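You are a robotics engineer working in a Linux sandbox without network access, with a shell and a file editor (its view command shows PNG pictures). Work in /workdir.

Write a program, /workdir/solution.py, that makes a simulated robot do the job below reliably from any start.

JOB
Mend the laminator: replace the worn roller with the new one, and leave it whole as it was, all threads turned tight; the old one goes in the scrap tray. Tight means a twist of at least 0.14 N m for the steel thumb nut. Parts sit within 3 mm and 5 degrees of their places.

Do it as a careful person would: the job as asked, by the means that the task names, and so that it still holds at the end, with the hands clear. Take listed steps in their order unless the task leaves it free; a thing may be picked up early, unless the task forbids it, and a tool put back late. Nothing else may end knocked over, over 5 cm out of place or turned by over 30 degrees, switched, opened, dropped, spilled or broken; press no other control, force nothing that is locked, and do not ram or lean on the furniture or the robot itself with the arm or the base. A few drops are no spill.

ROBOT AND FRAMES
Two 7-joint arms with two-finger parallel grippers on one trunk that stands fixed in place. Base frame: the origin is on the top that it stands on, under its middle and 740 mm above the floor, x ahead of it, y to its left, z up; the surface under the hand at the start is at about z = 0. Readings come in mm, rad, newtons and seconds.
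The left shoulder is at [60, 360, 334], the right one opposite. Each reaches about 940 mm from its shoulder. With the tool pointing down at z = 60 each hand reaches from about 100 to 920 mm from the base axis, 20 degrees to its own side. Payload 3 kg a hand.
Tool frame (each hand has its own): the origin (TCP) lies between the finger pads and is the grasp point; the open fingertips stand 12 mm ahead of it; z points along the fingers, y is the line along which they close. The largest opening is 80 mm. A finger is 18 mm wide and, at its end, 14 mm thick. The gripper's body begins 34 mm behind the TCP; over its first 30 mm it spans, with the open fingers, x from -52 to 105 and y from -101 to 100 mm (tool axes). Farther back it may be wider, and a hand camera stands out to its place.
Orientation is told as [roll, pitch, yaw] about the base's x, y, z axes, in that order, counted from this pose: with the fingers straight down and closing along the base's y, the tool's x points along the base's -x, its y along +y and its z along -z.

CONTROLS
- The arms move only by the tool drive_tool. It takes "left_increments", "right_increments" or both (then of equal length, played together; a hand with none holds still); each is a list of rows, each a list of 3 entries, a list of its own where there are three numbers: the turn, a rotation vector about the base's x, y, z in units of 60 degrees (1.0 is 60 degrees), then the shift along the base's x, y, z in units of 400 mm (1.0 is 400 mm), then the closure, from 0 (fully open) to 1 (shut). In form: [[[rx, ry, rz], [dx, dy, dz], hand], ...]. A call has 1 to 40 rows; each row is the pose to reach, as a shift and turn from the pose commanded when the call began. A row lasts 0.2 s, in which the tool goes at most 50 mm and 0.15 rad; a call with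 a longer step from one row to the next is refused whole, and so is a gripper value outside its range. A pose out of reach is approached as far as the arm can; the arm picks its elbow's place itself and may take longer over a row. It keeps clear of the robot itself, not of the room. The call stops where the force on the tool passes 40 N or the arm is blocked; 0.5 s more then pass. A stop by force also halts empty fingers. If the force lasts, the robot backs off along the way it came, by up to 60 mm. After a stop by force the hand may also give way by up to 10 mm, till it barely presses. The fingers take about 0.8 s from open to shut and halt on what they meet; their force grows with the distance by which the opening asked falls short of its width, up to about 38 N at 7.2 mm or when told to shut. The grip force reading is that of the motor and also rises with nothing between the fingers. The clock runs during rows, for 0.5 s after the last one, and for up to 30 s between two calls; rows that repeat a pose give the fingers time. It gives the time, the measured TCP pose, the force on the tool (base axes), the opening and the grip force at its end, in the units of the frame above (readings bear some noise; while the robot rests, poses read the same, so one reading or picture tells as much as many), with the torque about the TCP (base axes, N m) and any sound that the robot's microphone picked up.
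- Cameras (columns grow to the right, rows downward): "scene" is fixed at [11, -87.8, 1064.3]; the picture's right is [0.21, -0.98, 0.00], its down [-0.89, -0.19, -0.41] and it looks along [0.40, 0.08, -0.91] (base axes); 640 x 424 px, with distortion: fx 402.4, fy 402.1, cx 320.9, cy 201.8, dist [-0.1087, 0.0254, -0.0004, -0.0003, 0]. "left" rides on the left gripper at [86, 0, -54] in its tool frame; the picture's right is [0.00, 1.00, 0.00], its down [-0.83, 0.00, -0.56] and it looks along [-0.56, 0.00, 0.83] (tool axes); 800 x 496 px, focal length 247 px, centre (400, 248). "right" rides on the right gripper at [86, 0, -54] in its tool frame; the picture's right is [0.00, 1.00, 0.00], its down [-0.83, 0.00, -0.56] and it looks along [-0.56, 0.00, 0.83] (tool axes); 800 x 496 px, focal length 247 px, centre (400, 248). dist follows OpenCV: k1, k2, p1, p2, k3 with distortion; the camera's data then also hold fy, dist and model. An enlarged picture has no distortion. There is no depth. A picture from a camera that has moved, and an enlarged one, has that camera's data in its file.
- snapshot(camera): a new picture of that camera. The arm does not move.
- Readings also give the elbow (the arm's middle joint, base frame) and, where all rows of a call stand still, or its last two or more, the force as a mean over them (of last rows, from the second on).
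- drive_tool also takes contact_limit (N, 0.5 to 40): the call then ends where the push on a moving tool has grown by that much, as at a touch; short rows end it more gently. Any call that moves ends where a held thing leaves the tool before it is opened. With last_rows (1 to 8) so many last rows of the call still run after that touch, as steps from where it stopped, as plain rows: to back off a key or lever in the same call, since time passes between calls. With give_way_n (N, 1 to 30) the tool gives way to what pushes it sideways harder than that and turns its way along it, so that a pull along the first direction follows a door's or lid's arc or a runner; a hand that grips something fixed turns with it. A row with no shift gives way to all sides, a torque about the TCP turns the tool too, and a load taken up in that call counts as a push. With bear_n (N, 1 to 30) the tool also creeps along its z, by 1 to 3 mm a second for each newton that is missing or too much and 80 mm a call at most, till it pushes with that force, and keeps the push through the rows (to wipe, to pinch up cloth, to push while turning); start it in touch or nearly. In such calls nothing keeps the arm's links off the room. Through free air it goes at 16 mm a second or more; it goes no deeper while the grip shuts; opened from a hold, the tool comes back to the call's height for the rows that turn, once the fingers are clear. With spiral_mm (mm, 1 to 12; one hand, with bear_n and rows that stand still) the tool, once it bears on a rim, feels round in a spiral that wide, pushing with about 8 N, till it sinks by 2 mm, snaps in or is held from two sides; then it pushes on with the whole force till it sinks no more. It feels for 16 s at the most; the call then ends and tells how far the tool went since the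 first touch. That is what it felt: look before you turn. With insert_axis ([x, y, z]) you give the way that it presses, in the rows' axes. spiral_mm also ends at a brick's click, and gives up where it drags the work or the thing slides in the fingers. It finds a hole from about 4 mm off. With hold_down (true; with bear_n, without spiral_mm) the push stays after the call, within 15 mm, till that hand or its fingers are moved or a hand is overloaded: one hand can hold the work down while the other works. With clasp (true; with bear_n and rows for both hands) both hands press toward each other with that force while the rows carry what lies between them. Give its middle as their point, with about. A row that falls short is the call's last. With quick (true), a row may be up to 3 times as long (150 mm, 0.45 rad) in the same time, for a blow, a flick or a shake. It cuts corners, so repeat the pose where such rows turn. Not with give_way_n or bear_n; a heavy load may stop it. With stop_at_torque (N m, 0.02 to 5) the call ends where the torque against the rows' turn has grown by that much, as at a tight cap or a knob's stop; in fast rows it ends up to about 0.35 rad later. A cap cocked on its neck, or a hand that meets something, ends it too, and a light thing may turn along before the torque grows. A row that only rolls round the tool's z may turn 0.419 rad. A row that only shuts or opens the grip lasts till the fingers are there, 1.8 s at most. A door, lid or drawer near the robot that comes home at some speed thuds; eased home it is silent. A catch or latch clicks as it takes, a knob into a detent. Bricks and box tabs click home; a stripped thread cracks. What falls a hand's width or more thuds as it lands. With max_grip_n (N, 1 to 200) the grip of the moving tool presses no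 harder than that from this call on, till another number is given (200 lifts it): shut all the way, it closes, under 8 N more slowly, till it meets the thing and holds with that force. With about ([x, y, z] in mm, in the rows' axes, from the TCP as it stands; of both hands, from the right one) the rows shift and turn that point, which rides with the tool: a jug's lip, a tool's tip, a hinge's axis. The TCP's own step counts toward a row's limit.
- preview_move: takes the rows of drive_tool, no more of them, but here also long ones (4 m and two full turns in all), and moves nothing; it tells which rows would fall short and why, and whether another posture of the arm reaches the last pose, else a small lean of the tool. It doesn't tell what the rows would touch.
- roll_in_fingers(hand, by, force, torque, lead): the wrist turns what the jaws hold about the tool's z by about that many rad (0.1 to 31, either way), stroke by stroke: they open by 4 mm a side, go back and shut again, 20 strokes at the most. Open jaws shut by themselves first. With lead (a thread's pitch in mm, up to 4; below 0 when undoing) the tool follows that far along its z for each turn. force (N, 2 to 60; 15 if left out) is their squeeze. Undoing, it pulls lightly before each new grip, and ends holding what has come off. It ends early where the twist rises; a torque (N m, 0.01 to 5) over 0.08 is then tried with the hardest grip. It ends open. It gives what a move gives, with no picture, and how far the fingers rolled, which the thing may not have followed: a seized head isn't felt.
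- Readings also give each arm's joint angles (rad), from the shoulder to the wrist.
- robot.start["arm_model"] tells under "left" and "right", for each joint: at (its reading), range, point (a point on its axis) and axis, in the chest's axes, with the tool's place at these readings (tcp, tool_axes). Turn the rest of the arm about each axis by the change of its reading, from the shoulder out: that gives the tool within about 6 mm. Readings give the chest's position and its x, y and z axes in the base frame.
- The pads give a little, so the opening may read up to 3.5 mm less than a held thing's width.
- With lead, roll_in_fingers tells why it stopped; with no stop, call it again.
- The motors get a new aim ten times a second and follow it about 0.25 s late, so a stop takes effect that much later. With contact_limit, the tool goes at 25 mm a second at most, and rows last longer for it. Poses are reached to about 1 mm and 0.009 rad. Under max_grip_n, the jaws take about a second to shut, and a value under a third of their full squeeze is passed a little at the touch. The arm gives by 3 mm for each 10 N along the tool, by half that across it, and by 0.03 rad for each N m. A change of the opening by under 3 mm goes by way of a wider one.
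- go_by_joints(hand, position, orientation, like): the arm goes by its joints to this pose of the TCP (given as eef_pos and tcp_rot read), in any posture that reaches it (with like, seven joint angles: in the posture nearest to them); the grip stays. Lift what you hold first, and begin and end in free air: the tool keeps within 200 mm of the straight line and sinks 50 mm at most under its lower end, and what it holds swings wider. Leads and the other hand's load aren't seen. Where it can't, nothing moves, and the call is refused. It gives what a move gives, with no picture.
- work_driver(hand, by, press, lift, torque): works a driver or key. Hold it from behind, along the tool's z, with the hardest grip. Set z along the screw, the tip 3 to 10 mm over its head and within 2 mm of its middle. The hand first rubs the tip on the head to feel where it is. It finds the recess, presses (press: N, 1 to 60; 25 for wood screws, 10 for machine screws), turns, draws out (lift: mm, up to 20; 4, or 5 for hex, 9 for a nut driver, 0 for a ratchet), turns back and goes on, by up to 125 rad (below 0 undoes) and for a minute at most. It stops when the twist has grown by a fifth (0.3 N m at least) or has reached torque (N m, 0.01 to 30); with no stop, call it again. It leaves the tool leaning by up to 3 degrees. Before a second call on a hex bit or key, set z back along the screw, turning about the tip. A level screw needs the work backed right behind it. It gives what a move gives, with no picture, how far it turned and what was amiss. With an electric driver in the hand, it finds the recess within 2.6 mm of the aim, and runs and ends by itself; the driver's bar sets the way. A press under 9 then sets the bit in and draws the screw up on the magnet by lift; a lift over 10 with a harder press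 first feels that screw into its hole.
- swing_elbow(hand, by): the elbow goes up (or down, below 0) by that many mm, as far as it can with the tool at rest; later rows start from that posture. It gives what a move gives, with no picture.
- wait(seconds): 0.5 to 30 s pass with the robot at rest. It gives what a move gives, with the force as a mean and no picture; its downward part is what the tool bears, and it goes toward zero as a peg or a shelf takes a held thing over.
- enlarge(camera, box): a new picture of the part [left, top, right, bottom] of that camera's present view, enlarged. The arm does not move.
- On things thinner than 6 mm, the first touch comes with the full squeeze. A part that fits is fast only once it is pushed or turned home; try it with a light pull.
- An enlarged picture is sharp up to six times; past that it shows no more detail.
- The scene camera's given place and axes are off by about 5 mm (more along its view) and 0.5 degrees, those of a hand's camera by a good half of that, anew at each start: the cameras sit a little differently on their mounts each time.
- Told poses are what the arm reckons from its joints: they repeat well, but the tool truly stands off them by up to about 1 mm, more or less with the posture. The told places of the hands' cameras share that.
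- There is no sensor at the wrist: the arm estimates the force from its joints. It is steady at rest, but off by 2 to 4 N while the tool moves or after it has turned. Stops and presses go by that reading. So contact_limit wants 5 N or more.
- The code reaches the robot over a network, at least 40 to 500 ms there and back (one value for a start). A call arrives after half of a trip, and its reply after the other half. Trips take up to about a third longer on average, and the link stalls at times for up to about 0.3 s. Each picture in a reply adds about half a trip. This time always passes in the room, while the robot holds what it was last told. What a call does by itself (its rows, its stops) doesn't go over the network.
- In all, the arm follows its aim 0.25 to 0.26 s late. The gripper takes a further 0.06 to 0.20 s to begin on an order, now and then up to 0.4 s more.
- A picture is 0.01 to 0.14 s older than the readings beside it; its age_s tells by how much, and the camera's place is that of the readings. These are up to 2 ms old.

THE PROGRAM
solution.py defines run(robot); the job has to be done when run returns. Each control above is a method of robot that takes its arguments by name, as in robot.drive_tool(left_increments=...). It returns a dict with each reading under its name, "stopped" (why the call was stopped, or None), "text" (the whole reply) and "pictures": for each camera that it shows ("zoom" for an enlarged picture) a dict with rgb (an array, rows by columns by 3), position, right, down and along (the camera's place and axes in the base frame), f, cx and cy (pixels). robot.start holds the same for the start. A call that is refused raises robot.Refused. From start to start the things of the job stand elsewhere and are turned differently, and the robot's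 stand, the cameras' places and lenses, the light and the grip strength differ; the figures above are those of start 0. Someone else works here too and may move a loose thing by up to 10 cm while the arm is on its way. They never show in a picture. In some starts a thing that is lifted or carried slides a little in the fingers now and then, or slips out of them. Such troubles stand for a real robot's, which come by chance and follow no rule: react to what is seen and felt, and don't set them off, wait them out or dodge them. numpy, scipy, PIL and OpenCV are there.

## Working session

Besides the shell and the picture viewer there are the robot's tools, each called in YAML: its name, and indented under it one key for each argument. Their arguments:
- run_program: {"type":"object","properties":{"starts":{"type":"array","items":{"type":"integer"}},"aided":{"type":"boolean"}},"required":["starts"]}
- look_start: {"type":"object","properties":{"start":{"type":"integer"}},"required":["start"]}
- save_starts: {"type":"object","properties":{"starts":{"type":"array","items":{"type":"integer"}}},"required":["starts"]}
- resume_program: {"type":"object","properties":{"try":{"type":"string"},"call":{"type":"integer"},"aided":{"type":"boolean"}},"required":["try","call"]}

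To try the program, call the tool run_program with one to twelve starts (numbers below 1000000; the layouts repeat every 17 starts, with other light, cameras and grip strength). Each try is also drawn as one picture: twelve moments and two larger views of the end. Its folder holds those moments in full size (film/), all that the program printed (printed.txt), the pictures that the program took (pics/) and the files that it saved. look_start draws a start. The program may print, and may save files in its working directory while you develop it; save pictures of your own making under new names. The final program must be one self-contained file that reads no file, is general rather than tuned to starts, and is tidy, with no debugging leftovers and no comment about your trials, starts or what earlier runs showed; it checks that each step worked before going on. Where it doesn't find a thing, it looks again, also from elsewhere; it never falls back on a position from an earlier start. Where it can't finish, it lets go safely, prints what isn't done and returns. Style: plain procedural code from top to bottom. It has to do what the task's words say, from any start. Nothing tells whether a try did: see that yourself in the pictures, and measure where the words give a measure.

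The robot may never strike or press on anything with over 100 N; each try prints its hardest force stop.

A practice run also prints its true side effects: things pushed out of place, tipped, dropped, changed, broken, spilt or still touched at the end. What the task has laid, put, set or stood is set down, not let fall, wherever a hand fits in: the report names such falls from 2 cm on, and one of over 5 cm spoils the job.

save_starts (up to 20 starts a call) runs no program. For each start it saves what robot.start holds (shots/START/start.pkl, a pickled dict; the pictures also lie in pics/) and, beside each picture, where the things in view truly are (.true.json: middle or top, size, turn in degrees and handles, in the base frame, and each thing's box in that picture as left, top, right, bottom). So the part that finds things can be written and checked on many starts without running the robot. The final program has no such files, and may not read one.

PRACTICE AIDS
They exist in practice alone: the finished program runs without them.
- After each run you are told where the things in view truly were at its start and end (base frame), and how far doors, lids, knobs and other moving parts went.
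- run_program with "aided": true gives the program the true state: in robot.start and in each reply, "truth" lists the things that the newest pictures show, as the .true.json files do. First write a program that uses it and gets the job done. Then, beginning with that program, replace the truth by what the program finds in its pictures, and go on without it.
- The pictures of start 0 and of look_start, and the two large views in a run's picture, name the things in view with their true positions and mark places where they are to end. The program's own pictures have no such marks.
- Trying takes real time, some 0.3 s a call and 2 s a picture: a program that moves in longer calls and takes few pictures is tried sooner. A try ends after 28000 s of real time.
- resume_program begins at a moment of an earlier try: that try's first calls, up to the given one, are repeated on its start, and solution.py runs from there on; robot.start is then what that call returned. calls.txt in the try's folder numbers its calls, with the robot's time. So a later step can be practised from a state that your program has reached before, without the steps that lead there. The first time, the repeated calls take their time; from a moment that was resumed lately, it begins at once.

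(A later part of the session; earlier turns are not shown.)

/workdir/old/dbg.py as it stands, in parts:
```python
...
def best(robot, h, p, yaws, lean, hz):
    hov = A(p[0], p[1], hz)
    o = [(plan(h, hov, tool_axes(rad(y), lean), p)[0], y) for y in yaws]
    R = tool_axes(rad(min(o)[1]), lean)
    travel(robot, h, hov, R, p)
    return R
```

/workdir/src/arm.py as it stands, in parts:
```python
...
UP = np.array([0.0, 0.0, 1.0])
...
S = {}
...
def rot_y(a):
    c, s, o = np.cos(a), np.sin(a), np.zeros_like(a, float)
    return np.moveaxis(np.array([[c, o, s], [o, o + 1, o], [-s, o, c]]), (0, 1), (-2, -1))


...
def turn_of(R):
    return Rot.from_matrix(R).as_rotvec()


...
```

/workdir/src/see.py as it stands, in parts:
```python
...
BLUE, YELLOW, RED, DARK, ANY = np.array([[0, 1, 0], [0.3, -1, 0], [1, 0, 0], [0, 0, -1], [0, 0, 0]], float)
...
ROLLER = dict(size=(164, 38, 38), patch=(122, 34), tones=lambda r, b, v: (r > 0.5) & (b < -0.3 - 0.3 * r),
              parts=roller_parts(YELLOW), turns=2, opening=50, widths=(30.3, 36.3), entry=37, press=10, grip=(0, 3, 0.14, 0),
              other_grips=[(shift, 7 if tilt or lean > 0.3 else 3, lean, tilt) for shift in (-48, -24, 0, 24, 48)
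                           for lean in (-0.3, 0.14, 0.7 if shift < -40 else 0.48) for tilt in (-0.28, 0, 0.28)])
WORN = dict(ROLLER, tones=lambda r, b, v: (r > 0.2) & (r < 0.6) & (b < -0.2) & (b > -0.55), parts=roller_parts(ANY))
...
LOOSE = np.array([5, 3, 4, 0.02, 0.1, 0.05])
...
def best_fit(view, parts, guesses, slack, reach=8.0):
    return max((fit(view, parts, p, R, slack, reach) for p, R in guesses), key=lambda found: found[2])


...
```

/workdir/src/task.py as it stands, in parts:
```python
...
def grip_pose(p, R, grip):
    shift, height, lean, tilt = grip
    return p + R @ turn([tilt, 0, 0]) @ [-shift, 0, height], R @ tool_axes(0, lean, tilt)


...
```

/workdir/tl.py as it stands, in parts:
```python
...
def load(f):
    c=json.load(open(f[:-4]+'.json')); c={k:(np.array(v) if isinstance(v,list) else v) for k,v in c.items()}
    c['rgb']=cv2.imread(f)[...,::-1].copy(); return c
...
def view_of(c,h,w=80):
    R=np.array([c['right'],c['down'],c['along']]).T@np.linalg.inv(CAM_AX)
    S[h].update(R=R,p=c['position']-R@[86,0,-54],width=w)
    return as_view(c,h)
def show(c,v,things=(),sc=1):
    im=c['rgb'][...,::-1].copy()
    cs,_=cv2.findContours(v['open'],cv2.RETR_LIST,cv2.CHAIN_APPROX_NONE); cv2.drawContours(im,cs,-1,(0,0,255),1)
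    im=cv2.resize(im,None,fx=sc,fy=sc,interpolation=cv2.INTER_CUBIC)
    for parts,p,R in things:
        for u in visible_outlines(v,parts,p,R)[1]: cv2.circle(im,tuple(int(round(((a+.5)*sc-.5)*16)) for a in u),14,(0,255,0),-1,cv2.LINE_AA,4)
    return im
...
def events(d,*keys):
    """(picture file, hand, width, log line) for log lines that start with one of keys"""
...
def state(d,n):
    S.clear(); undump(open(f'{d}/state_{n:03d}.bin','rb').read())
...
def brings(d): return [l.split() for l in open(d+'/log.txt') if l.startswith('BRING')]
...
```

View /workdir/m.png

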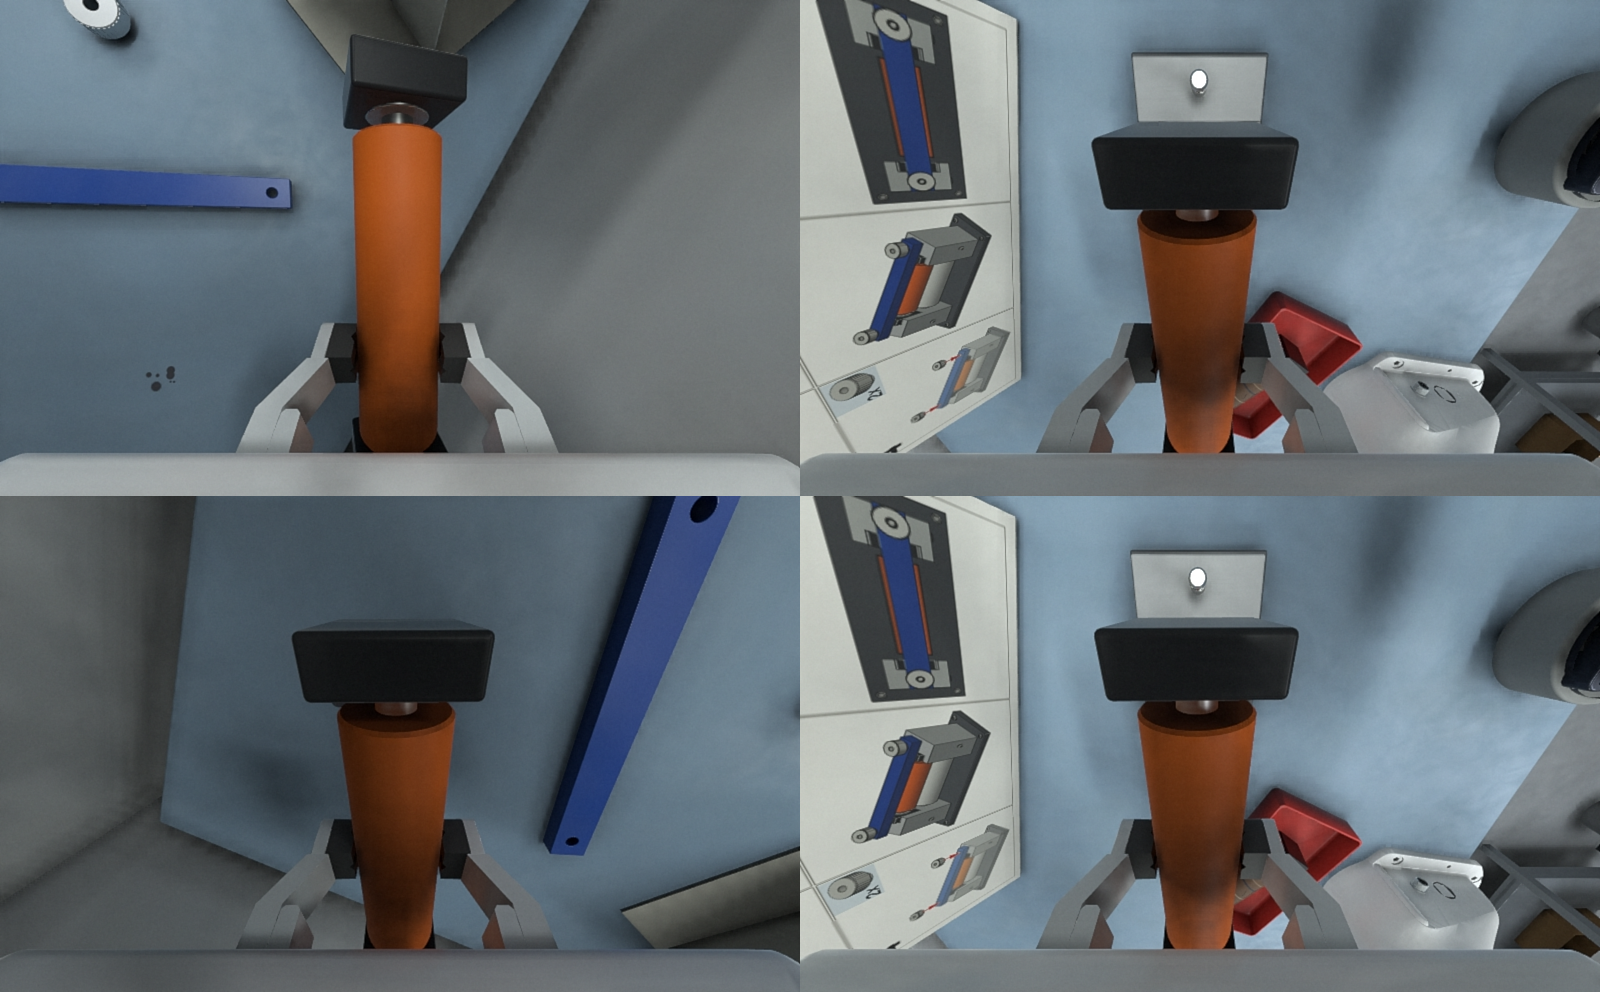

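```bash
cd /workdir; cat > t49.py <<'E'
from tl import *
def test(d,n,f,h,kind=ROLLER,w=33.3):
    state(d,n); c=load(f); S[h]['holds']=None; v=view_of(c,h,w); arm=S[h]
    tcp,ax=grip_pose(np.zeros(3),np.eye(3),kind['grip']); off=-tcp@ax; axes=ax.T
    out=[]; best=(0,)
    for a in (0,-.06,.06,-.12,.12,-.18,.18):
        p,R,s=best_fit(v,kind['parts'],[(arm['p']+arm['R']@rot_y(a)@off-k*UP,arm['R']@rot_y(a)@axes) for k in (0,)],LOOSE,6)
        out.append('%.2f: %.2f %.1f° z%.1f'%(a,s,np.degrees(turn_of(arm['R'].T@R@axes.T))[1],((p-arm['p'])@arm['R']-off)[2])); best=max(best,(s,a,p,R),key=lambda b:b[0])
    print(os.path.basename(f),' | '.join(out))
    return show(c,v,[(kind['parts'],best[2],best[3])])[:,200:600]
if __name__=='__main__':
    d='runs/033_start120'
    ims=[test(d,197,f'{d}/pics/{k}_right.png','right') for k in (246,266,299,319,330,356)]
    cv2.imwrite('m.png',np.vstack([np.hstack(ims[:3]),np.hstack(ims[3:])]))
E
python3 t49.py
```

```text
246_right.png 0.00: 0.71 -1.0° z-1.1 | -0.06: 0.74 -1.1° z-1.5 | 0.06: 0.90 5.0° z3.8 | -0.12: 0.66 2.9° z2.5 | 0.12: 0.88 5.0° z3.8 | -0.18: 0.78 -0.7° z-0.9 | 0.18: 0.88 5.0° z3.8
266_right.png 0.00: 0.80 -0.6° z0.0 | -0.06: 0.82 -0.6° z-0.0 | 0.06: 0.80 -0.5° z0.2 | -0.12: 0.85 -0.6° z-0.2 | 0.12: 0.73 4.7° z3.6 | -0.18: 0.85 -0.6° z-0.2 | 0.18: 0.73 4.7° z3.6
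299_right.png 0.00: 0.87 -0.1° z0.4 | -0.06: 0.89 -0.1° z0.4 | 0.06: 0.87 -0.1° z0.3 | -0.12: 0.86 -0.1° z0.4 | 0.12: 0.68 4.2° z3.2 | -0.18: 0.85 -0.1° z0.3 | 0.18: 0.66 4.2° z3.3
319_right.png 0.00: 0.77 -0.8° z-2.2 | -0.06: 0.77 -0.8° z-2.2 | 0.06: 0.97 5.6° z3.0 | -0.12: 0.77 -0.8° z-2.2 | 0.12: 0.97 5.6° z3.0 | -0.18: 0.70 -1.8° z-4.3 | 0.18: 0.97 5.6° z3.0
330_right.png 0.00: 0.70 -1.1° z-2.0 | -0.06: 0.77 -1.2° z-2.4 | 0.06: 0.97 5.8° z3.2 | -0.12: 0.67 -0.8° z-2.0 | 0.12: 0.97 5.7° z3.2 | -0.18: 0.66 -0.9° z-2.8 | 0.18: 0.97 5.7° z3.2
356_right.png 0.00: 0.89 -0.9° z1.3 | -0.06: 0.89 -0.9° z1.3 | 0.06: 0.92 -0.8° z1.3 | -0.12: 0.89 -0.9° z1.3 | 0.12: 0.90 -0.9° z1.3 | -0.18: 0.56 -11.3° z-13.6 | 0.18: 0.91 -0.5° z1.6
```

View /workdir/m.png

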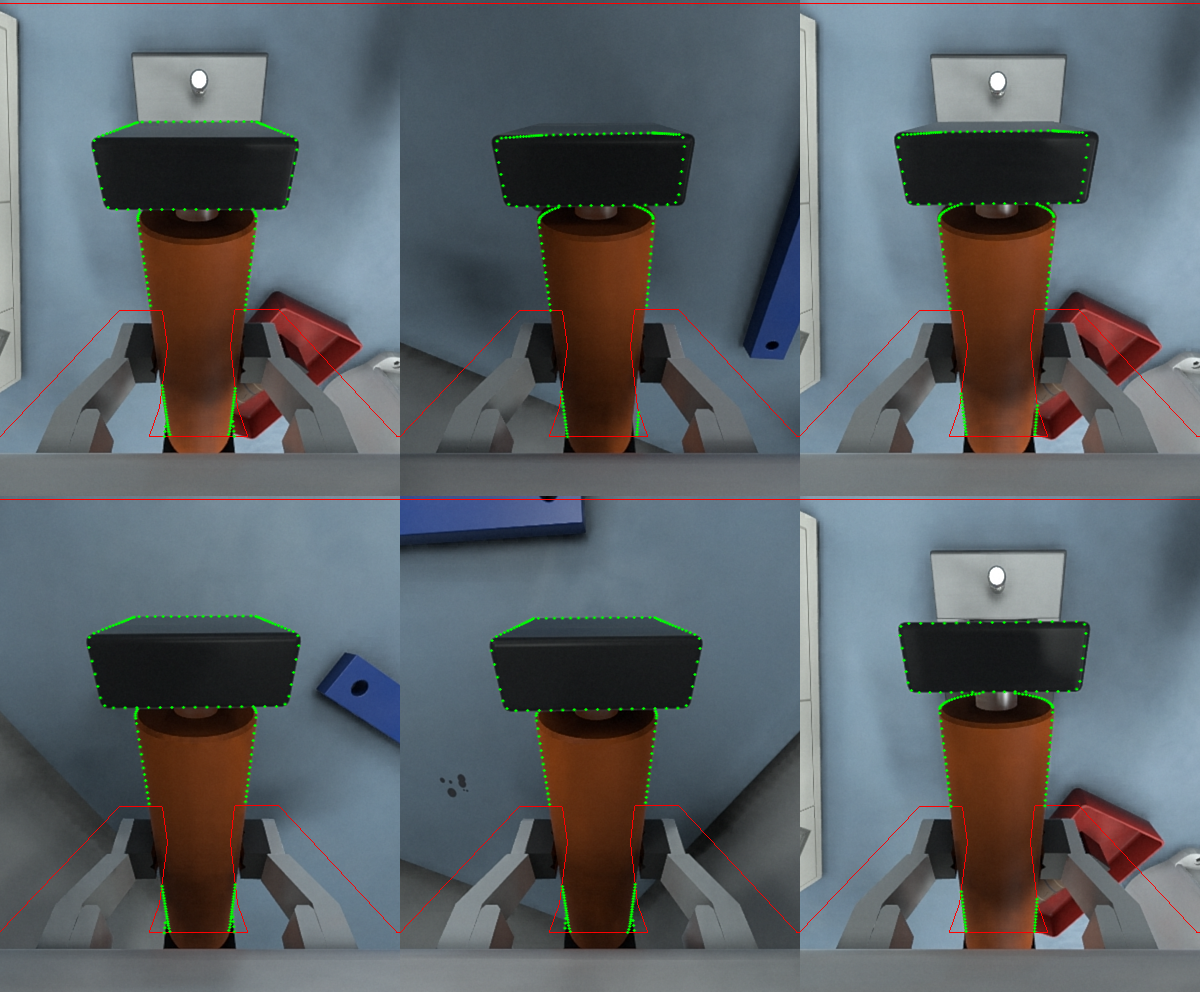

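```bash
cd /workdir; cat > t50.py <<'E'
from tl import *
def tops(kind):
    return kind['parts'][:1]+[(np.array([[x+a,b,18.6] for a in (-6.8,6.8) for b in (-18.8,18.8)]),DARK) for x in (-75,75)]
for d in sorted(glob.glob('runs/033_start1*')+glob.glob('runs/029_start10[1-9]')):
    B=brings(d); state(d,int(B[0][1]))
    for f,h,w,l in events(d,'in hand new','in hand worn'):
        kind=ROLLER if 'new' in l else WORN
        c=load(f); S[h]['holds']=None; v=view_of(c,h,33.3); arm=S[h]
        tcp,ax=grip_pose(np.zeros(3),np.eye(3),kind['grip']); off=-tcp@ax; axes=ax.T; out=[]
        for parts,angles in ((kind['parts'],[0]),(kind['parts'],[0,-.08,.08]),(tops(kind),[0]),(tops(kind),[0,-.08,.08])):
            p,R,s=best_fit(v,parts,[(arm['p']+arm['R']@rot_y(a)@off-k*UP,arm['R']@rot_y(a)@axes) for k in (0,6) for a in angles],LOOSE,6)
            out.append('%.2f %5.1f° %s'%(s,np.degrees(turn_of(arm['R'].T@R@axes.T))[1],'%5.1f%5.1f%5.1f'%tuple((p-arm['p'])@arm['R']-off)))
        print(d[-3:],os.path.basename(f)[:5],l[8:11],' | '.join(out))
E
python3 t50.py
```

```text
101 185_r wor 0.90  -0.1°   0.1  0.2  0.7 | 0.90  -0.1°   0.1  0.2  0.7 | 0.88  -0.1°   0.2  0.2  0.6 | 0.88  -0.1°   0.1  0.2  0.6
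101 228_r new 0.91   1.5°   1.2 -0.0  0.0 | 0.91   1.5°   1.2  0.0  0.0 | 0.90   1.5°   1.2 -0.0 -0.1 | 0.91   1.5°   1.2 -0.0 -0.1
102 188_r wor 0.92  -0.7°  -0.1 -0.1  1.1 | 0.92  -0.7°  -0.1 -0.1  1.1 | 0.87  -0.4°   0.1 -0.0  0.7 | 0.87  -0.4°   0.1 -0.0  0.7
102 221_l new 0.90   0.0°   0.3 -0.0  1.2 | 0.90  -0.0°   0.3 -0.0  1.1 | 0.90   0.1°   0.3 -0.0  1.1 | 0.90   0.1°   0.3 -0.1  1.1
103 220_l wor 0.99   0.2°  -0.6  0.2  0.0 | 0.99   0.2°  -0.6  0.2  0.0 | 0.99   0.2°  -0.5  0.3  0.0 | 0.99   0.2°  -0.5  0.3  0.0
103 276_l wor 0.98   0.1°  -0.8  0.2  0.3 | 0.99   0.1°  -0.8  0.2  0.3 | 0.99   0.1°  -0.7  0.2  0.4 | 0.99   0.1°  -0.7  0.2  0.4
103 329_l wor 0.98  -0.1°  -0.3  0.1 -0.7 | 0.98  -0.1°  -0.3  0.1 -0.7 | 0.99   0.0°  -0.2  0.1 -0.6 | 0.99   0.0°  -0.2  0.1 -0.6
103 359_l wor 0.99   0.3°  -0.7  0.3 -0.1 | 0.99   0.3°  -0.7  0.3 -0.1 | 0.99   0.3°  -0.7  0.3 -0.2 | 0.99   0.3°  -0.7  0.3 -0.2
103 416_l new 0.09  10.1°  -0.2  0.6  7.0 | 0.14  16.4°   2.0 -1.0  2.4 | 0.06   8.8°  -4.2  3.1 -1.3 | 0.16  12.6° -19.0 -1.5 16.5
103 445_l new 0.91  -0.1°   0.2  0.3  0.4 | 0.92  -0.1°   0.2  0.3  0.4 | 0.89  -0.0°   0.3  0.3  0.3 | 0.91  -0.1°   0.3  0.3  0.3
104 204_r wor 0.95   1.0°  -2.4 -0.2  0.2 | 0.97   1.0°  -2.4 -0.2  0.2 | 0.94   1.7°  -2.1 -0.2  0.9 | 0.96   1.8°  -2.0 -0.2  0.9
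104 236_l new 0.90  -0.1°  -0.9 -0.1 -0.4 | 0.91  -0.1°  -0.9 -0.1 -0.3 | 0.91  -0.1°  -0.8 -0.1 -0.5 | 0.91  -0.1°  -0.8 -0.1 -0.5
105 190_r wor 0.95  -1.1°  -2.0  0.3  0.6 | 0.95  -1.1°  -2.0  0.4  0.6 | 0.97  -0.4°  -1.7  0.4  1.1 | 0.97  -0.4°  -1.7  0.4  1.1
105 233_r new 0.95  -0.1°  -0.7  0.5  2.3 | 0.95  -0.1°  -0.7  0.5  2.3 | 0.93  -0.4°  -0.7  0.7  1.7 | 0.93  -0.4°  -0.7  0.7  1.7
106 252_l wor 0.86  -0.7°  -0.4 -0.2  0.1 | 0.87  -0.8°  -0.4 -0.2  0.1 | 0.85  -0.5°  -0.3 -0.1 -0.1 | 0.85  -0.5°  -0.3 -0.1 -0.1
106 288_l new 0.93   1.9°   0.2 -0.3  0.6 | 0.93   1.9°   0.2 -0.3  0.6 | 0.92   2.3°   0.4 -0.3  0.9 | 0.93   2.4°   0.4 -0.3  0.9
107 191_r wor 0.79   0.8°   0.7 -0.1  0.4 | 0.79   0.7°   0.7 -0.1  0.4 | 0.89   0.6°   0.7 -0.1  0.3 | 0.89   0.6°   0.7 -0.1  0.3
107 229_r new 0.88  -0.1°  -1.2  0.3  1.4 | 0.89  -0.0°  -1.2  0.2  1.5 | 0.89  -0.0°  -1.1  0.3  1.2 | 0.90   0.0°  -1.1  0.3  1.2
108 205_l wor 0.92  -0.0°  -0.3 -0.1  0.6 | 0.92  -0.0°  -0.3 -0.1  0.6 | 0.92   0.2°  -0.1 -0.1  0.5 | 0.92   0.2°  -0.1 -0.1  0.5
108 240_r new 0.87  -0.2°  -0.2  0.1  1.1 | 0.88  -0.2°  -0.2  0.0  1.1 | 0.89  -0.2°  -0.1  0.0  0.8 | 0.89  -0.2°  -0.1  0.0  0.8
108 274_l new 0.96  -0.0°  -0.9  0.0 -1.0 | 0.96  -0.0°  -0.9  0.0 -1.0 | 0.98   0.4°  -0.6  0.1 -1.3 | 0.98   0.4°  -0.6  0.1 -1.3
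108 303_l new 1.00  -0.2°  -1.0 -0.2 -0.4 | 1.00  -0.2°  -1.0 -0.2 -0.4 | 0.98   0.4°  -0.8 -0.1 -0.1 | 0.99   0.4°  -0.8 -0.1 -0.1
109 245_r wor 0.90   0.1°  -0.5 -0.3  1.3 | 0.91   0.1°  -0.5 -0.3  1.3 | 0.89   0.1°  -0.5 -0.3  1.3 | 0.90   0.1°  -0.5 -0.3  1.3
109 275_r new 0.91   0.0°  -0.5 -0.3  1.6 | 0.91   0.0°  -0.5 -0.3  1.6 | 0.90   0.1°  -0.5 -0.3  1.4 | 0.90   0.1°  -0.5 -0.3  1.4
112 188_l wor 0.89  -0.1°   0.6  0.6  0.7 | 0.89  -0.1°   0.6  0.6  0.7 | 0.86   0.2°   0.7  0.6  0.6 | 0.86   0.2°   0.7  0.6  0.6
112 231_r new 0.86  -0.7°  -1.4  0.1  2.4 | 0.86  -0.7°  -1.4  0.1  2.4 | 0.88  -0.5°  -1.2  0.1  2.3 | 0.90  -0.6°  -1.2  0.0  2.2
113 244_r wor 0.87  -0.4°  -0.3  0.1  0.9 | 0.88  -0.4°  -0.3  0.1  0.9 | 0.88  -0.3°  -0.3  0.1  0.8 | 0.88  -0.3°  -0.3  0.1  0.8
113 274_l new 0.52 -19.2°   4.3  0.1 10.1 | 0.59 -21.3°   6.8 -0.1 10.0 | 0.49 -19.7°   2.2  0.0  8.6 | 0.60 -20.4°   6.1 -0.1  9.7
113 302_l new 0.90   0.0°  -0.1  0.1  0.9 | 0.91   0.0°  -0.1  0.1  0.9 | 0.90   0.1°  -0.1  0.1  0.9 | 0.90   0.1°  -0.1  0.1  0.9
114 195_l wor 0.89   2.8°  -1.7 -0.6 -3.7 | 0.90   2.8°  -1.7 -0.5 -3.6 | 0.77  -0.7°  -2.2 -1.9 -7.9 | 0.83   5.4°  -0.8  0.0 -1.4
114 202_l wor 0.94   3.5°  -1.3  0.1 -1.4 | 0.94   3.5°  -1.3  0.1 -1.4 | 0.92   4.3°  -0.9  0.2 -1.0 | 0.93   4.2°  -0.9  0.1 -1.0
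114 231_r wor 0.87   0.1°   0.3  0.2  1.3 | 0.87   0.1°   0.3  0.2  1.3 | 0.83   0.6°   0.4  0.2  1.0 | 0.87   0.3°   0.3  0.2  1.4
114 276_r new 0.20  -0.5°  -3.0  1.4  5.7 | 0.22   2.3°   1.2  4.1 -6.3 | 0.19   0.6°   3.4  3.3 -4.2 | 0.24   0.3°  -3.4  1.8  6.2
114 305_l new 0.91   0.4°  -0.2  0.3 -0.0 | 0.92   0.4°  -0.2  0.3 -0.1 | 0.90   0.3°  -0.2  0.4 -0.2 | 0.90   0.3°  -0.2  0.4 -0.2
115 415_r wor 0.87   0.4°   0.6  0.1  0.7 | 0.87   0.4°   0.6  0.1  0.7 | 0.86   0.6°   0.6  0.1  0.7 | 0.86   0.6°   0.6  0.1  0.7
115 446_l new 0.96  -1.1°  -1.9  0.1 -0.2 | 0.96  -1.1°  -1.9  0.1 -0.2 | 0.92  -0.4°  -1.4  0.2 -0.1 | 0.92  -0.4°  -1.4  0.2 -0.1
116 227_r wor 0.94  -0.1°  -1.4 -0.1  0.8 | 0.95  -0.1°  -1.4 -0.1  0.8 | 0.93   0.4°  -1.0  0.0  0.5 | 0.93   0.4°  -1.0  0.0  0.5
116 264_r new 0.91  -0.3°  -0.2  0.1  1.0 | 0.91  -0.3°  -0.2  0.1  1.0 | 0.91  -0.2°  -0.1  0.1  0.8 | 0.91  -0.2°  -0.1  0.1  0.8
117 210_r wor 0.96  -0.5°  -1.3 -0.1  0.9 | 0.96  -0.5°  -1.3 -0.1  0.9 | 0.96  -0.4°  -1.3 -0.1  0.9 | 0.96  -0.5°  -1.2 -0.1  0.8
117 249_r new 0.89  -0.4°  -1.8  0.1  1.4 | 0.89  -0.4°  -1.8  0.1  1.4 | 0.90  -0.4°  -1.7  0.1  1.2 | 0.90  -0.4°  -1.7  0.1  1.2
118 184_r wor 0.89  -0.3°  -0.6  0.2  1.2 | 0.89  -0.3°  -0.6  0.2  1.1 | 0.87  -0.2°  -0.5  0.2  1.0 | 0.88  -0.2°  -0.5  0.2  1.0
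118 219_r new 0.88  -0.7°  -0.2  0.1  1.4 | 0.89  -0.7°  -0.2  0.1  1.4 | 0.91  -0.5°  -0.1  0.1  1.3 | 0.92  -0.5°  -0.1  0.1  1.3
119 182_r wor 0.89  -0.3°   0.1 -0.1  1.9 | 0.90  -0.2°   0.1 -0.1  1.9 | 0.91  -0.2°   0.2 -0.1  1.8 | 0.91  -0.2°   0.2 -0.1  1.8
119 213_l new 0.89  -0.2°  -0.8  0.8  0.3 | 0.90  -0.2°  -0.8  0.8  0.3 | 0.89  -0.1°  -0.7  0.9  0.0 | 0.89  -0.1°  -0.7  0.9  0.0
120 185_r wor 0.98   0.1°   0.2 -0.2  1.4 | 0.98   0.1°   0.2 -0.2  1.4 | 0.99   0.2°   0.3 -0.2  1.5 | 0.99   0.2°   0.3 -0.2  1.5
120 214_r new 0.54 -20.9°   8.1 -0.4 12.4 | 0.54 -20.9°   8.1 -0.4 12.4 | 0.58 -20.9°   8.3 -0.4 12.4 | 0.58 -20.9°   8.3 -0.4 12.4
120 246_r new 0.72  -1.1°  -2.8  0.4 -1.0 | 0.89   5.0°  -0.7 -0.1  3.8 | 0.72   4.5°  -0.7 -0.1  3.1 | 0.74   4.6°  -0.6 -0.1  3.2
120 251_r new 0.79  -1.0°  -2.7 -0.3 -1.0 | 0.91   4.7°  -0.8 -0.1  3.5 | 0.72   4.0°  -0.7  0.0  2.6 | 0.73  -2.2°  -2.1  1.9 -4.3
120 256_r new 0.80  -0.6°  -2.3 -0.0  0.1 | 0.81  -0.6°  -2.3 -0.0  0.2 | 0.80   2.2°  -1.0  0.2  1.6 | 0.81   2.5°  -0.9  0.2  1.8
120 266_r new 0.81  -0.4°  -2.4 -0.5  0.4 | 0.82  -0.7°  -2.2 -0.7 -0.2 | 0.73   3.8°  -0.6 -0.2  3.3 | 0.78  -1.7°  -2.0 -1.4 -2.2
120 271_r new 0.84  -0.5°  -2.1 -0.6  0.3 | 0.86  -0.6°  -2.1 -0.7  0.2 | 0.74   3.6°  -0.5 -0.2  3.5 | 0.79  -1.3°  -1.8 -1.3 -1.4
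120 299_r new 0.89  -0.1°  -1.7  0.1  0.4 | 0.89  -0.1°  -1.7  0.1  0.4 | 0.81   3.0°  -0.4  0.0  2.3 | 0.81   3.0°  -0.4  0.0  2.3
120 304_r new 0.87  -0.1°  -1.9  0.3  0.0 | 0.88  -0.1°  -1.9  0.3 -0.0 | 0.77   2.1°  -0.8  0.2  1.3 | 0.79  -1.0°  -1.4  1.2 -2.4
120 310_r new 0.85  -0.2°  -2.0  0.2 -0.1 | 0.87  -0.1°  -2.0  0.1 -0.0 | 0.77   2.3°  -0.8  0.2  1.4 | 0.79   2.1°  -0.9  0.2  1.1
120 319_r new 0.77  -0.8°  -2.7 -1.1 -2.2 | 0.97   5.6°  -0.3 -0.3  3.0 | 0.73   5.8°   0.0 -0.3  3.1 | 0.73   5.8°   0.0 -0.3  3.1
120 324_r new 0.69   1.1°  -6.3  0.6  5.7 | 0.98   6.4°  -0.8 -0.2  3.1 | 0.72   6.5°  -0.5 -0.2  3.1 | 0.73   6.4°  -0.5 -0.2  3.0
120 330_r new 0.70  -1.1°  -3.5 -1.2 -2.0 | 0.97   5.7°  -0.8 -0.2  3.2 | 0.72   5.8°  -0.5 -0.2  3.2 | 0.72   5.9°  -0.5 -0.2  3.2
120 356_r new 0.91  -0.9°  -0.7  0.0  1.3 | 0.93  -0.8°  -0.7  0.0  1.4 | 0.93  -0.6°  -0.5  0.1  1.2 | 0.93  -0.5°  -0.5  0.0  1.3
121 216_r wor 0.93   3.4°  -1.5 -0.3  2.1 | 0.95   3.3°  -1.5 -0.3  2.1 | 0.95   3.2°  -1.5 -0.3  1.9 | 0.95   3.2°  -1.5 -0.3  1.9
121 252_r wor 0.91   1.5°  -1.3 -0.3  1.8 | 0.91   1.5°  -1.3 -0.3  1.8 | 0.90   1.4°  -1.3 -0.3  1.8 | 0.90   1.4°  -1.3 -0.3  1.8
121 285_r wor 0.92  -0.1°  -0.7 -0.3  1.8 | 0.92  -0.1°  -0.7 -0.3  1.8 | 0.92  -0.1°  -0.7 -0.3  1.8 | 0.92  -0.0°  -0.7 -0.3  1.8
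121 322_r wor 0.76   0.1°  -1.2 -0.2  5.2 | 0.76   0.1°  -1.2 -0.2  5.2 | 0.81   0.3°  -1.2 -0.2  5.2 | 0.81   0.3°  -1.2 -0.2  5.2
121 357_r wor 0.89   1.9°  -1.0 -0.3  1.7 | 0.91   1.9°  -1.0 -0.3  1.6 | 0.90   1.8°  -1.0 -0.3  1.6 | 0.91   1.8°  -1.0 -0.3  1.6
121 390_r wor 0.90   2.3°  -0.9 -0.3  2.0 | 0.90   2.3°  -0.9 -0.3  2.0 | 0.89   2.3°  -0.9 -0.3  2.0 | 0.90   2.3°  -0.9 -0.3  2.0
121 424_r wor 0.96   4.9°  -1.0 -0.3  1.5 | 0.96   4.9°  -1.0 -0.3  1.5 | 0.89   4.4°  -1.0 -0.3  1.0 | 0.89   4.4°  -1.0 -0.3  1.0
121 458_r wor 0.93  -0.4°  -0.8 -0.3  1.0 | 0.93  -0.4°  -0.8 -0.3  1.0 | 0.93  -0.4°  -0.8 -0.3  1.0 | 0.93  -0.4°  -0.8 -0.3  1.0
121 491_r wor 0.91   2.1°  -1.2 -0.3  1.9 | 0.91   2.1°  -1.2 -0.3  1.9 | 0.91   2.1°  -1.2 -0.3  1.8 | 0.91   2.1°  -1.2 -0.3  1.8
122 186_r wor 0.89   0.0°  -2.2 -0.1  0.6 | 0.90   0.0°  -2.2 -0.0  0.6 | 0.91   0.1°  -2.2 -0.0  0.6 | 0.91   0.1°  -2.2 -0.0  0.6
122 226_r new 0.89   0.1°  -0.6 -0.0  1.2 | 0.89   0.1°  -0.6 -0.0  1.2 | 0.89   0.2°  -0.5 -0.0  1.2 | 0.89   0.2°  -0.5 -0.0  1.2
```

```bash
cd /workdir; sed -i "s/return kind\['parts'\]\[:1\]+.*/return kind['parts'][:1]+[(block(14,38,3,1)+[x,0,17.5],DARK) for x in (-75,75)]/; s/glob.glob('runs\/033_start1\*')+glob.glob('runs\/029_start10\[1-9\]')/glob.glob('runs\/033_start1[12][034]')/" t50.py; python3 t50.py | cut -c1-14,46-
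```

```text
113 244_r wor .88  -0.4°  -0.3  0.1  0.9 | 0.87  -0.4°  -0.3  0.1  0.9 | 0.88  -0.4°  -0.3  0.1  0.9
113 274_l new .59 -21.3°   6.8 -0.1 10.0 | 0.33  -5.1°   1.8  1.4 -2.7 | 0.56 -20.8°   6.4 -0.1  9.8
113 302_l new .91   0.0°  -0.1  0.1  0.9 | 0.91   0.0°  -0.1  0.1  0.9 | 0.91   0.0°  -0.1  0.1  0.9
114 195_l wor .90   2.8°  -1.7 -0.5 -3.6 | 0.90   5.8°  -0.9  0.1 -0.8 | 0.91   5.8°  -0.9  0.1 -0.8
114 202_l wor .94   3.5°  -1.3  0.1 -1.4 | 0.99   4.9°  -0.9  0.2 -0.3 | 1.00   4.9°  -0.9  0.2 -0.3
114 231_r wor .87   0.1°   0.3  0.2  1.3 | 0.87   0.1°   0.3  0.1  1.3 | 0.87   0.1°   0.3  0.1  1.3
114 276_r new .22   2.3°   1.2  4.1 -6.3 | 0.18  -4.9°  -2.9  1.7 -3.9 | 0.22  -0.4°  -4.3  4.1 -1.7
114 305_l new .92   0.4°  -0.2  0.3 -0.1 | 0.91   0.4°  -0.2  0.3 -0.0 | 0.92   0.4°  -0.2  0.3 -0.1
120 185_r wor .98   0.1°   0.2 -0.2  1.4 | 0.98   0.1°   0.2 -0.2  1.4 | 0.98   0.1°   0.2 -0.2  1.4
120 214_r new .54 -20.9°   8.1 -0.4 12.4 | 0.57 -20.7°   7.8 -0.4 12.0 | 0.57 -20.7°   7.8 -0.4 12.0
120 246_r new .89   5.0°  -0.7 -0.1  3.8 | 0.93   4.4°  -1.1 -0.1  3.4 | 0.93   4.4°  -1.1 -0.1  3.4
120 251_r new .91   4.7°  -0.8 -0.1  3.5 | 0.93   3.9°  -1.1  0.0  2.8 | 0.93   3.9°  -1.1  0.0  2.8
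120 256_r new .81  -0.6°  -2.3 -0.0  0.2 | 0.91   2.6°  -1.2  0.2  2.3 | 0.92   2.6°  -1.2  0.2  2.3
120 266_r new .82  -0.7°  -2.2 -0.7 -0.2 | 0.95   4.1°  -0.8 -0.2  3.7 | 0.96   3.9°  -0.8 -0.2  3.6
120 271_r new .86  -0.6°  -2.1 -0.7  0.2 | 0.95   3.8°  -0.7 -0.2  3.9 | 0.95   3.8°  -0.7 -0.2  3.9
120 299_r new .89  -0.1°  -1.7  0.1  0.4 | 0.93   3.1°  -0.6 -0.0  2.9 | 0.95   3.6°  -0.5 -0.1  3.2
120 304_r new .88  -0.1°  -1.9  0.3 -0.0 | 0.94   2.6°  -0.9  0.1  1.9 | 0.94   2.6°  -0.9  0.1  1.9
120 310_r new .87  -0.1°  -2.0  0.1 -0.0 | 0.91   2.7°  -0.9  0.1  1.9 | 0.93   2.7°  -0.9  0.1  1.9
120 319_r new .97   5.6°  -0.3 -0.3  3.0 | 0.97   5.8°  -0.3 -0.3  3.2 | 0.97   5.8°  -0.3 -0.3  3.2
120 324_r new .98   6.4°  -0.8 -0.2  3.1 | 0.97   6.3°  -1.0 -0.2  3.1 | 0.97   6.3°  -1.0 -0.2  3.1
120 330_r new .97   5.7°  -0.8 -0.2  3.2 | 0.97   5.8°  -0.9 -0.2  3.3 | 0.97   5.8°  -0.9 -0.2  3.3
120 356_r new .93  -0.8°  -0.7  0.0  1.4 | 0.91  -0.8°  -0.7  0.0  1.3 | 0.91  -0.8°  -0.7  0.0  1.3
```

```bash
cd /workdir; grep -B9 "TROUBLE the fingers did not\|TROUBLE the left hand fell" runs/033_start114/log.txt | grep -v "^pic\|glimpse" | cut -c1-260; for s in 113 118; do grep -B8 "TROUBLE the .* nut is not between" runs/033_start$s/log.txt | grep -v "^pic\|glimpse" | cut -c1-200; done
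```

```text
hop right [ 437.34 -400.76  359.07] [ 0.11 -0.22 -0.15  2.2  -0.12  1.65  0.02] dq 0.00 None 757.6
hop right [ 395.19 -472.59  206.31] [-0.27 -0.13  0.05  2.54 -0.24  1.19 -0.14] dq 0.03 None 759.1
hop right [ 256.98 -508.49   97.73] [-0.58  0.06  0.12  2.75 -0.35  1.06 -0.58] dq 0.03 None 760.6
level new roller support 0.91 None [ 211.18 -523.92   18.99] 17.2 |T 
glide right [ 257.59 -511.54   97.72] -> [ 257.9 -510.9   97.8] F [1.  1.3 1.9] w 50.0 [-0.55  0.07  0.08  2.74 -0.35  1.06 -0.57] {} None [] 763.3
glide right [ 257.59 -511.54   25.72] -> [ 258.1 -511.8   34.3] F [-0.4 -0.5  1.7] w 50.0 [-0.55  0.29  0.05  2.7  -0.43  0.89 -0.5 ] {'contact_limit': 12} stopped in row 8 (right hand): the force on the tool changed by as much as was asked; the commanded pose
TROUBLE the fingers did not get down round the new roller 
--
glide left [423.9  97.5  86.6] -> [423.9  97.3  86.4] F [ 0.8 -0.2 -1.2] w 28.4 [ 0.68  0.22 -0.05  2.57  0.03  0.35 -0.44] {} None [] 984.4
hop left [431.38  37.94 116.13] [ 0.87  0.23 -0.14  2.42  0.07  0.5   0.01] dq 0.07 None 986.8
hop left [ 318.04 -131.44  174.  ] [ 1.03  0.24  0.06  2.2  -0.02  0.7   0.05] dq 0.05 None 988.9
in hand first nut support 0.97 [ 319.6  -131.22  168.01] moved [-0.19  0.06  0.19] [-0.  0. -0.] |T 
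glide left [ 317.9 -131.3  174. ] -> [ 316.7 -132.4  174.5] F [ 1.  -0.5 -1.5] w 28.4 [ 0.99  0.24  0.1   2.2  -0.04  0.7   0.07] {} None [] 991.2
glide left [ 317.9  -131.3   138.99] -> [ 318.2 -131.3  138.4] F [-0.6 -0.3  0. ] w 28.4 [ 0.98  0.31  0.1   2.21 -0.06  0.62  0.08] {'contact_limit': 12} None [] 993.4
feel first nut [-0.2   0.3   2.91] [0.21 0.28 5.12] 28.4 [] None 1011.1
glide left [ 317.7 -131.   174. ] -> [ 317.  -130.2  168.9] F [-1.7 -0.2 -2. ] w 28.4 [ 0.96  0.25  0.13  2.21 -0.05  0.69  0.09] {} None [] 1013.0
TROUBLE the left hand fell short: None 
hop left [432.6  199.23  87.  ] [ 0.41  0.14 -0.    2.7   0.    0.3  -0.12] dq 0.01 None 1328.9
level first nut support 0.99 0 [432.01 199.38   8.5 ] 89.9 |T 
glide left [432.01 199.38  87.  ] -> [432.5 199.1  86.4] F [0.8 0.2 1. ] w 47.9 [ 0.41  0.14 -0.01  2.7   0.    0.3  -0.12] {} None [] 1332.5
glide left [432.01 199.38  15.  ] -> [432.3 199.8  15.5] F [-1.9 -0.3  0.7] w 47.9 [ 0.4   0.39  0.01  2.65  0.01  0.1  -0.13] {'contact_limit': 12} None [] 1336.1
at grip first nut support 0.18 [438.11 204.83   8.5 ] [6.1  5.45 0.  ] |T 
TROUBLE the first nut is not between the fingers 
hop left [506.12 184.09  87.  ] [ 0.31  0.28  0.06  2.46 -0.04  0.4  -0.12] dq 0.01 None 1057.0
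level second nut support 0.97 0 [504.82 183.83   8.5 ] 90.0 |T 
glide left [504.82 183.83  87.  ] -> [505.1 184.2  86.7] F [ 0.9 -0.6 -2.9] w 47.6 [ 0.29  0.28  0.07  2.47 -0.04  0.39 -0.12] {} None [] 1060.4
glide left [504.82 183.83  15.  ] -> [504.1 183.3  14.6] F [-2.8  1.   1.1] w 47.6 [ 0.33  0.48  0.04  2.42 -0.08  0.23 -0.08] {'contact_limit': 12} None [] 1063.9
at grip second nut support 0.06 [515.51 194.57   8.5 ] [10.69 10.74  0.  ] |T 
TROUBLE the second nut is not between the fingers 
```

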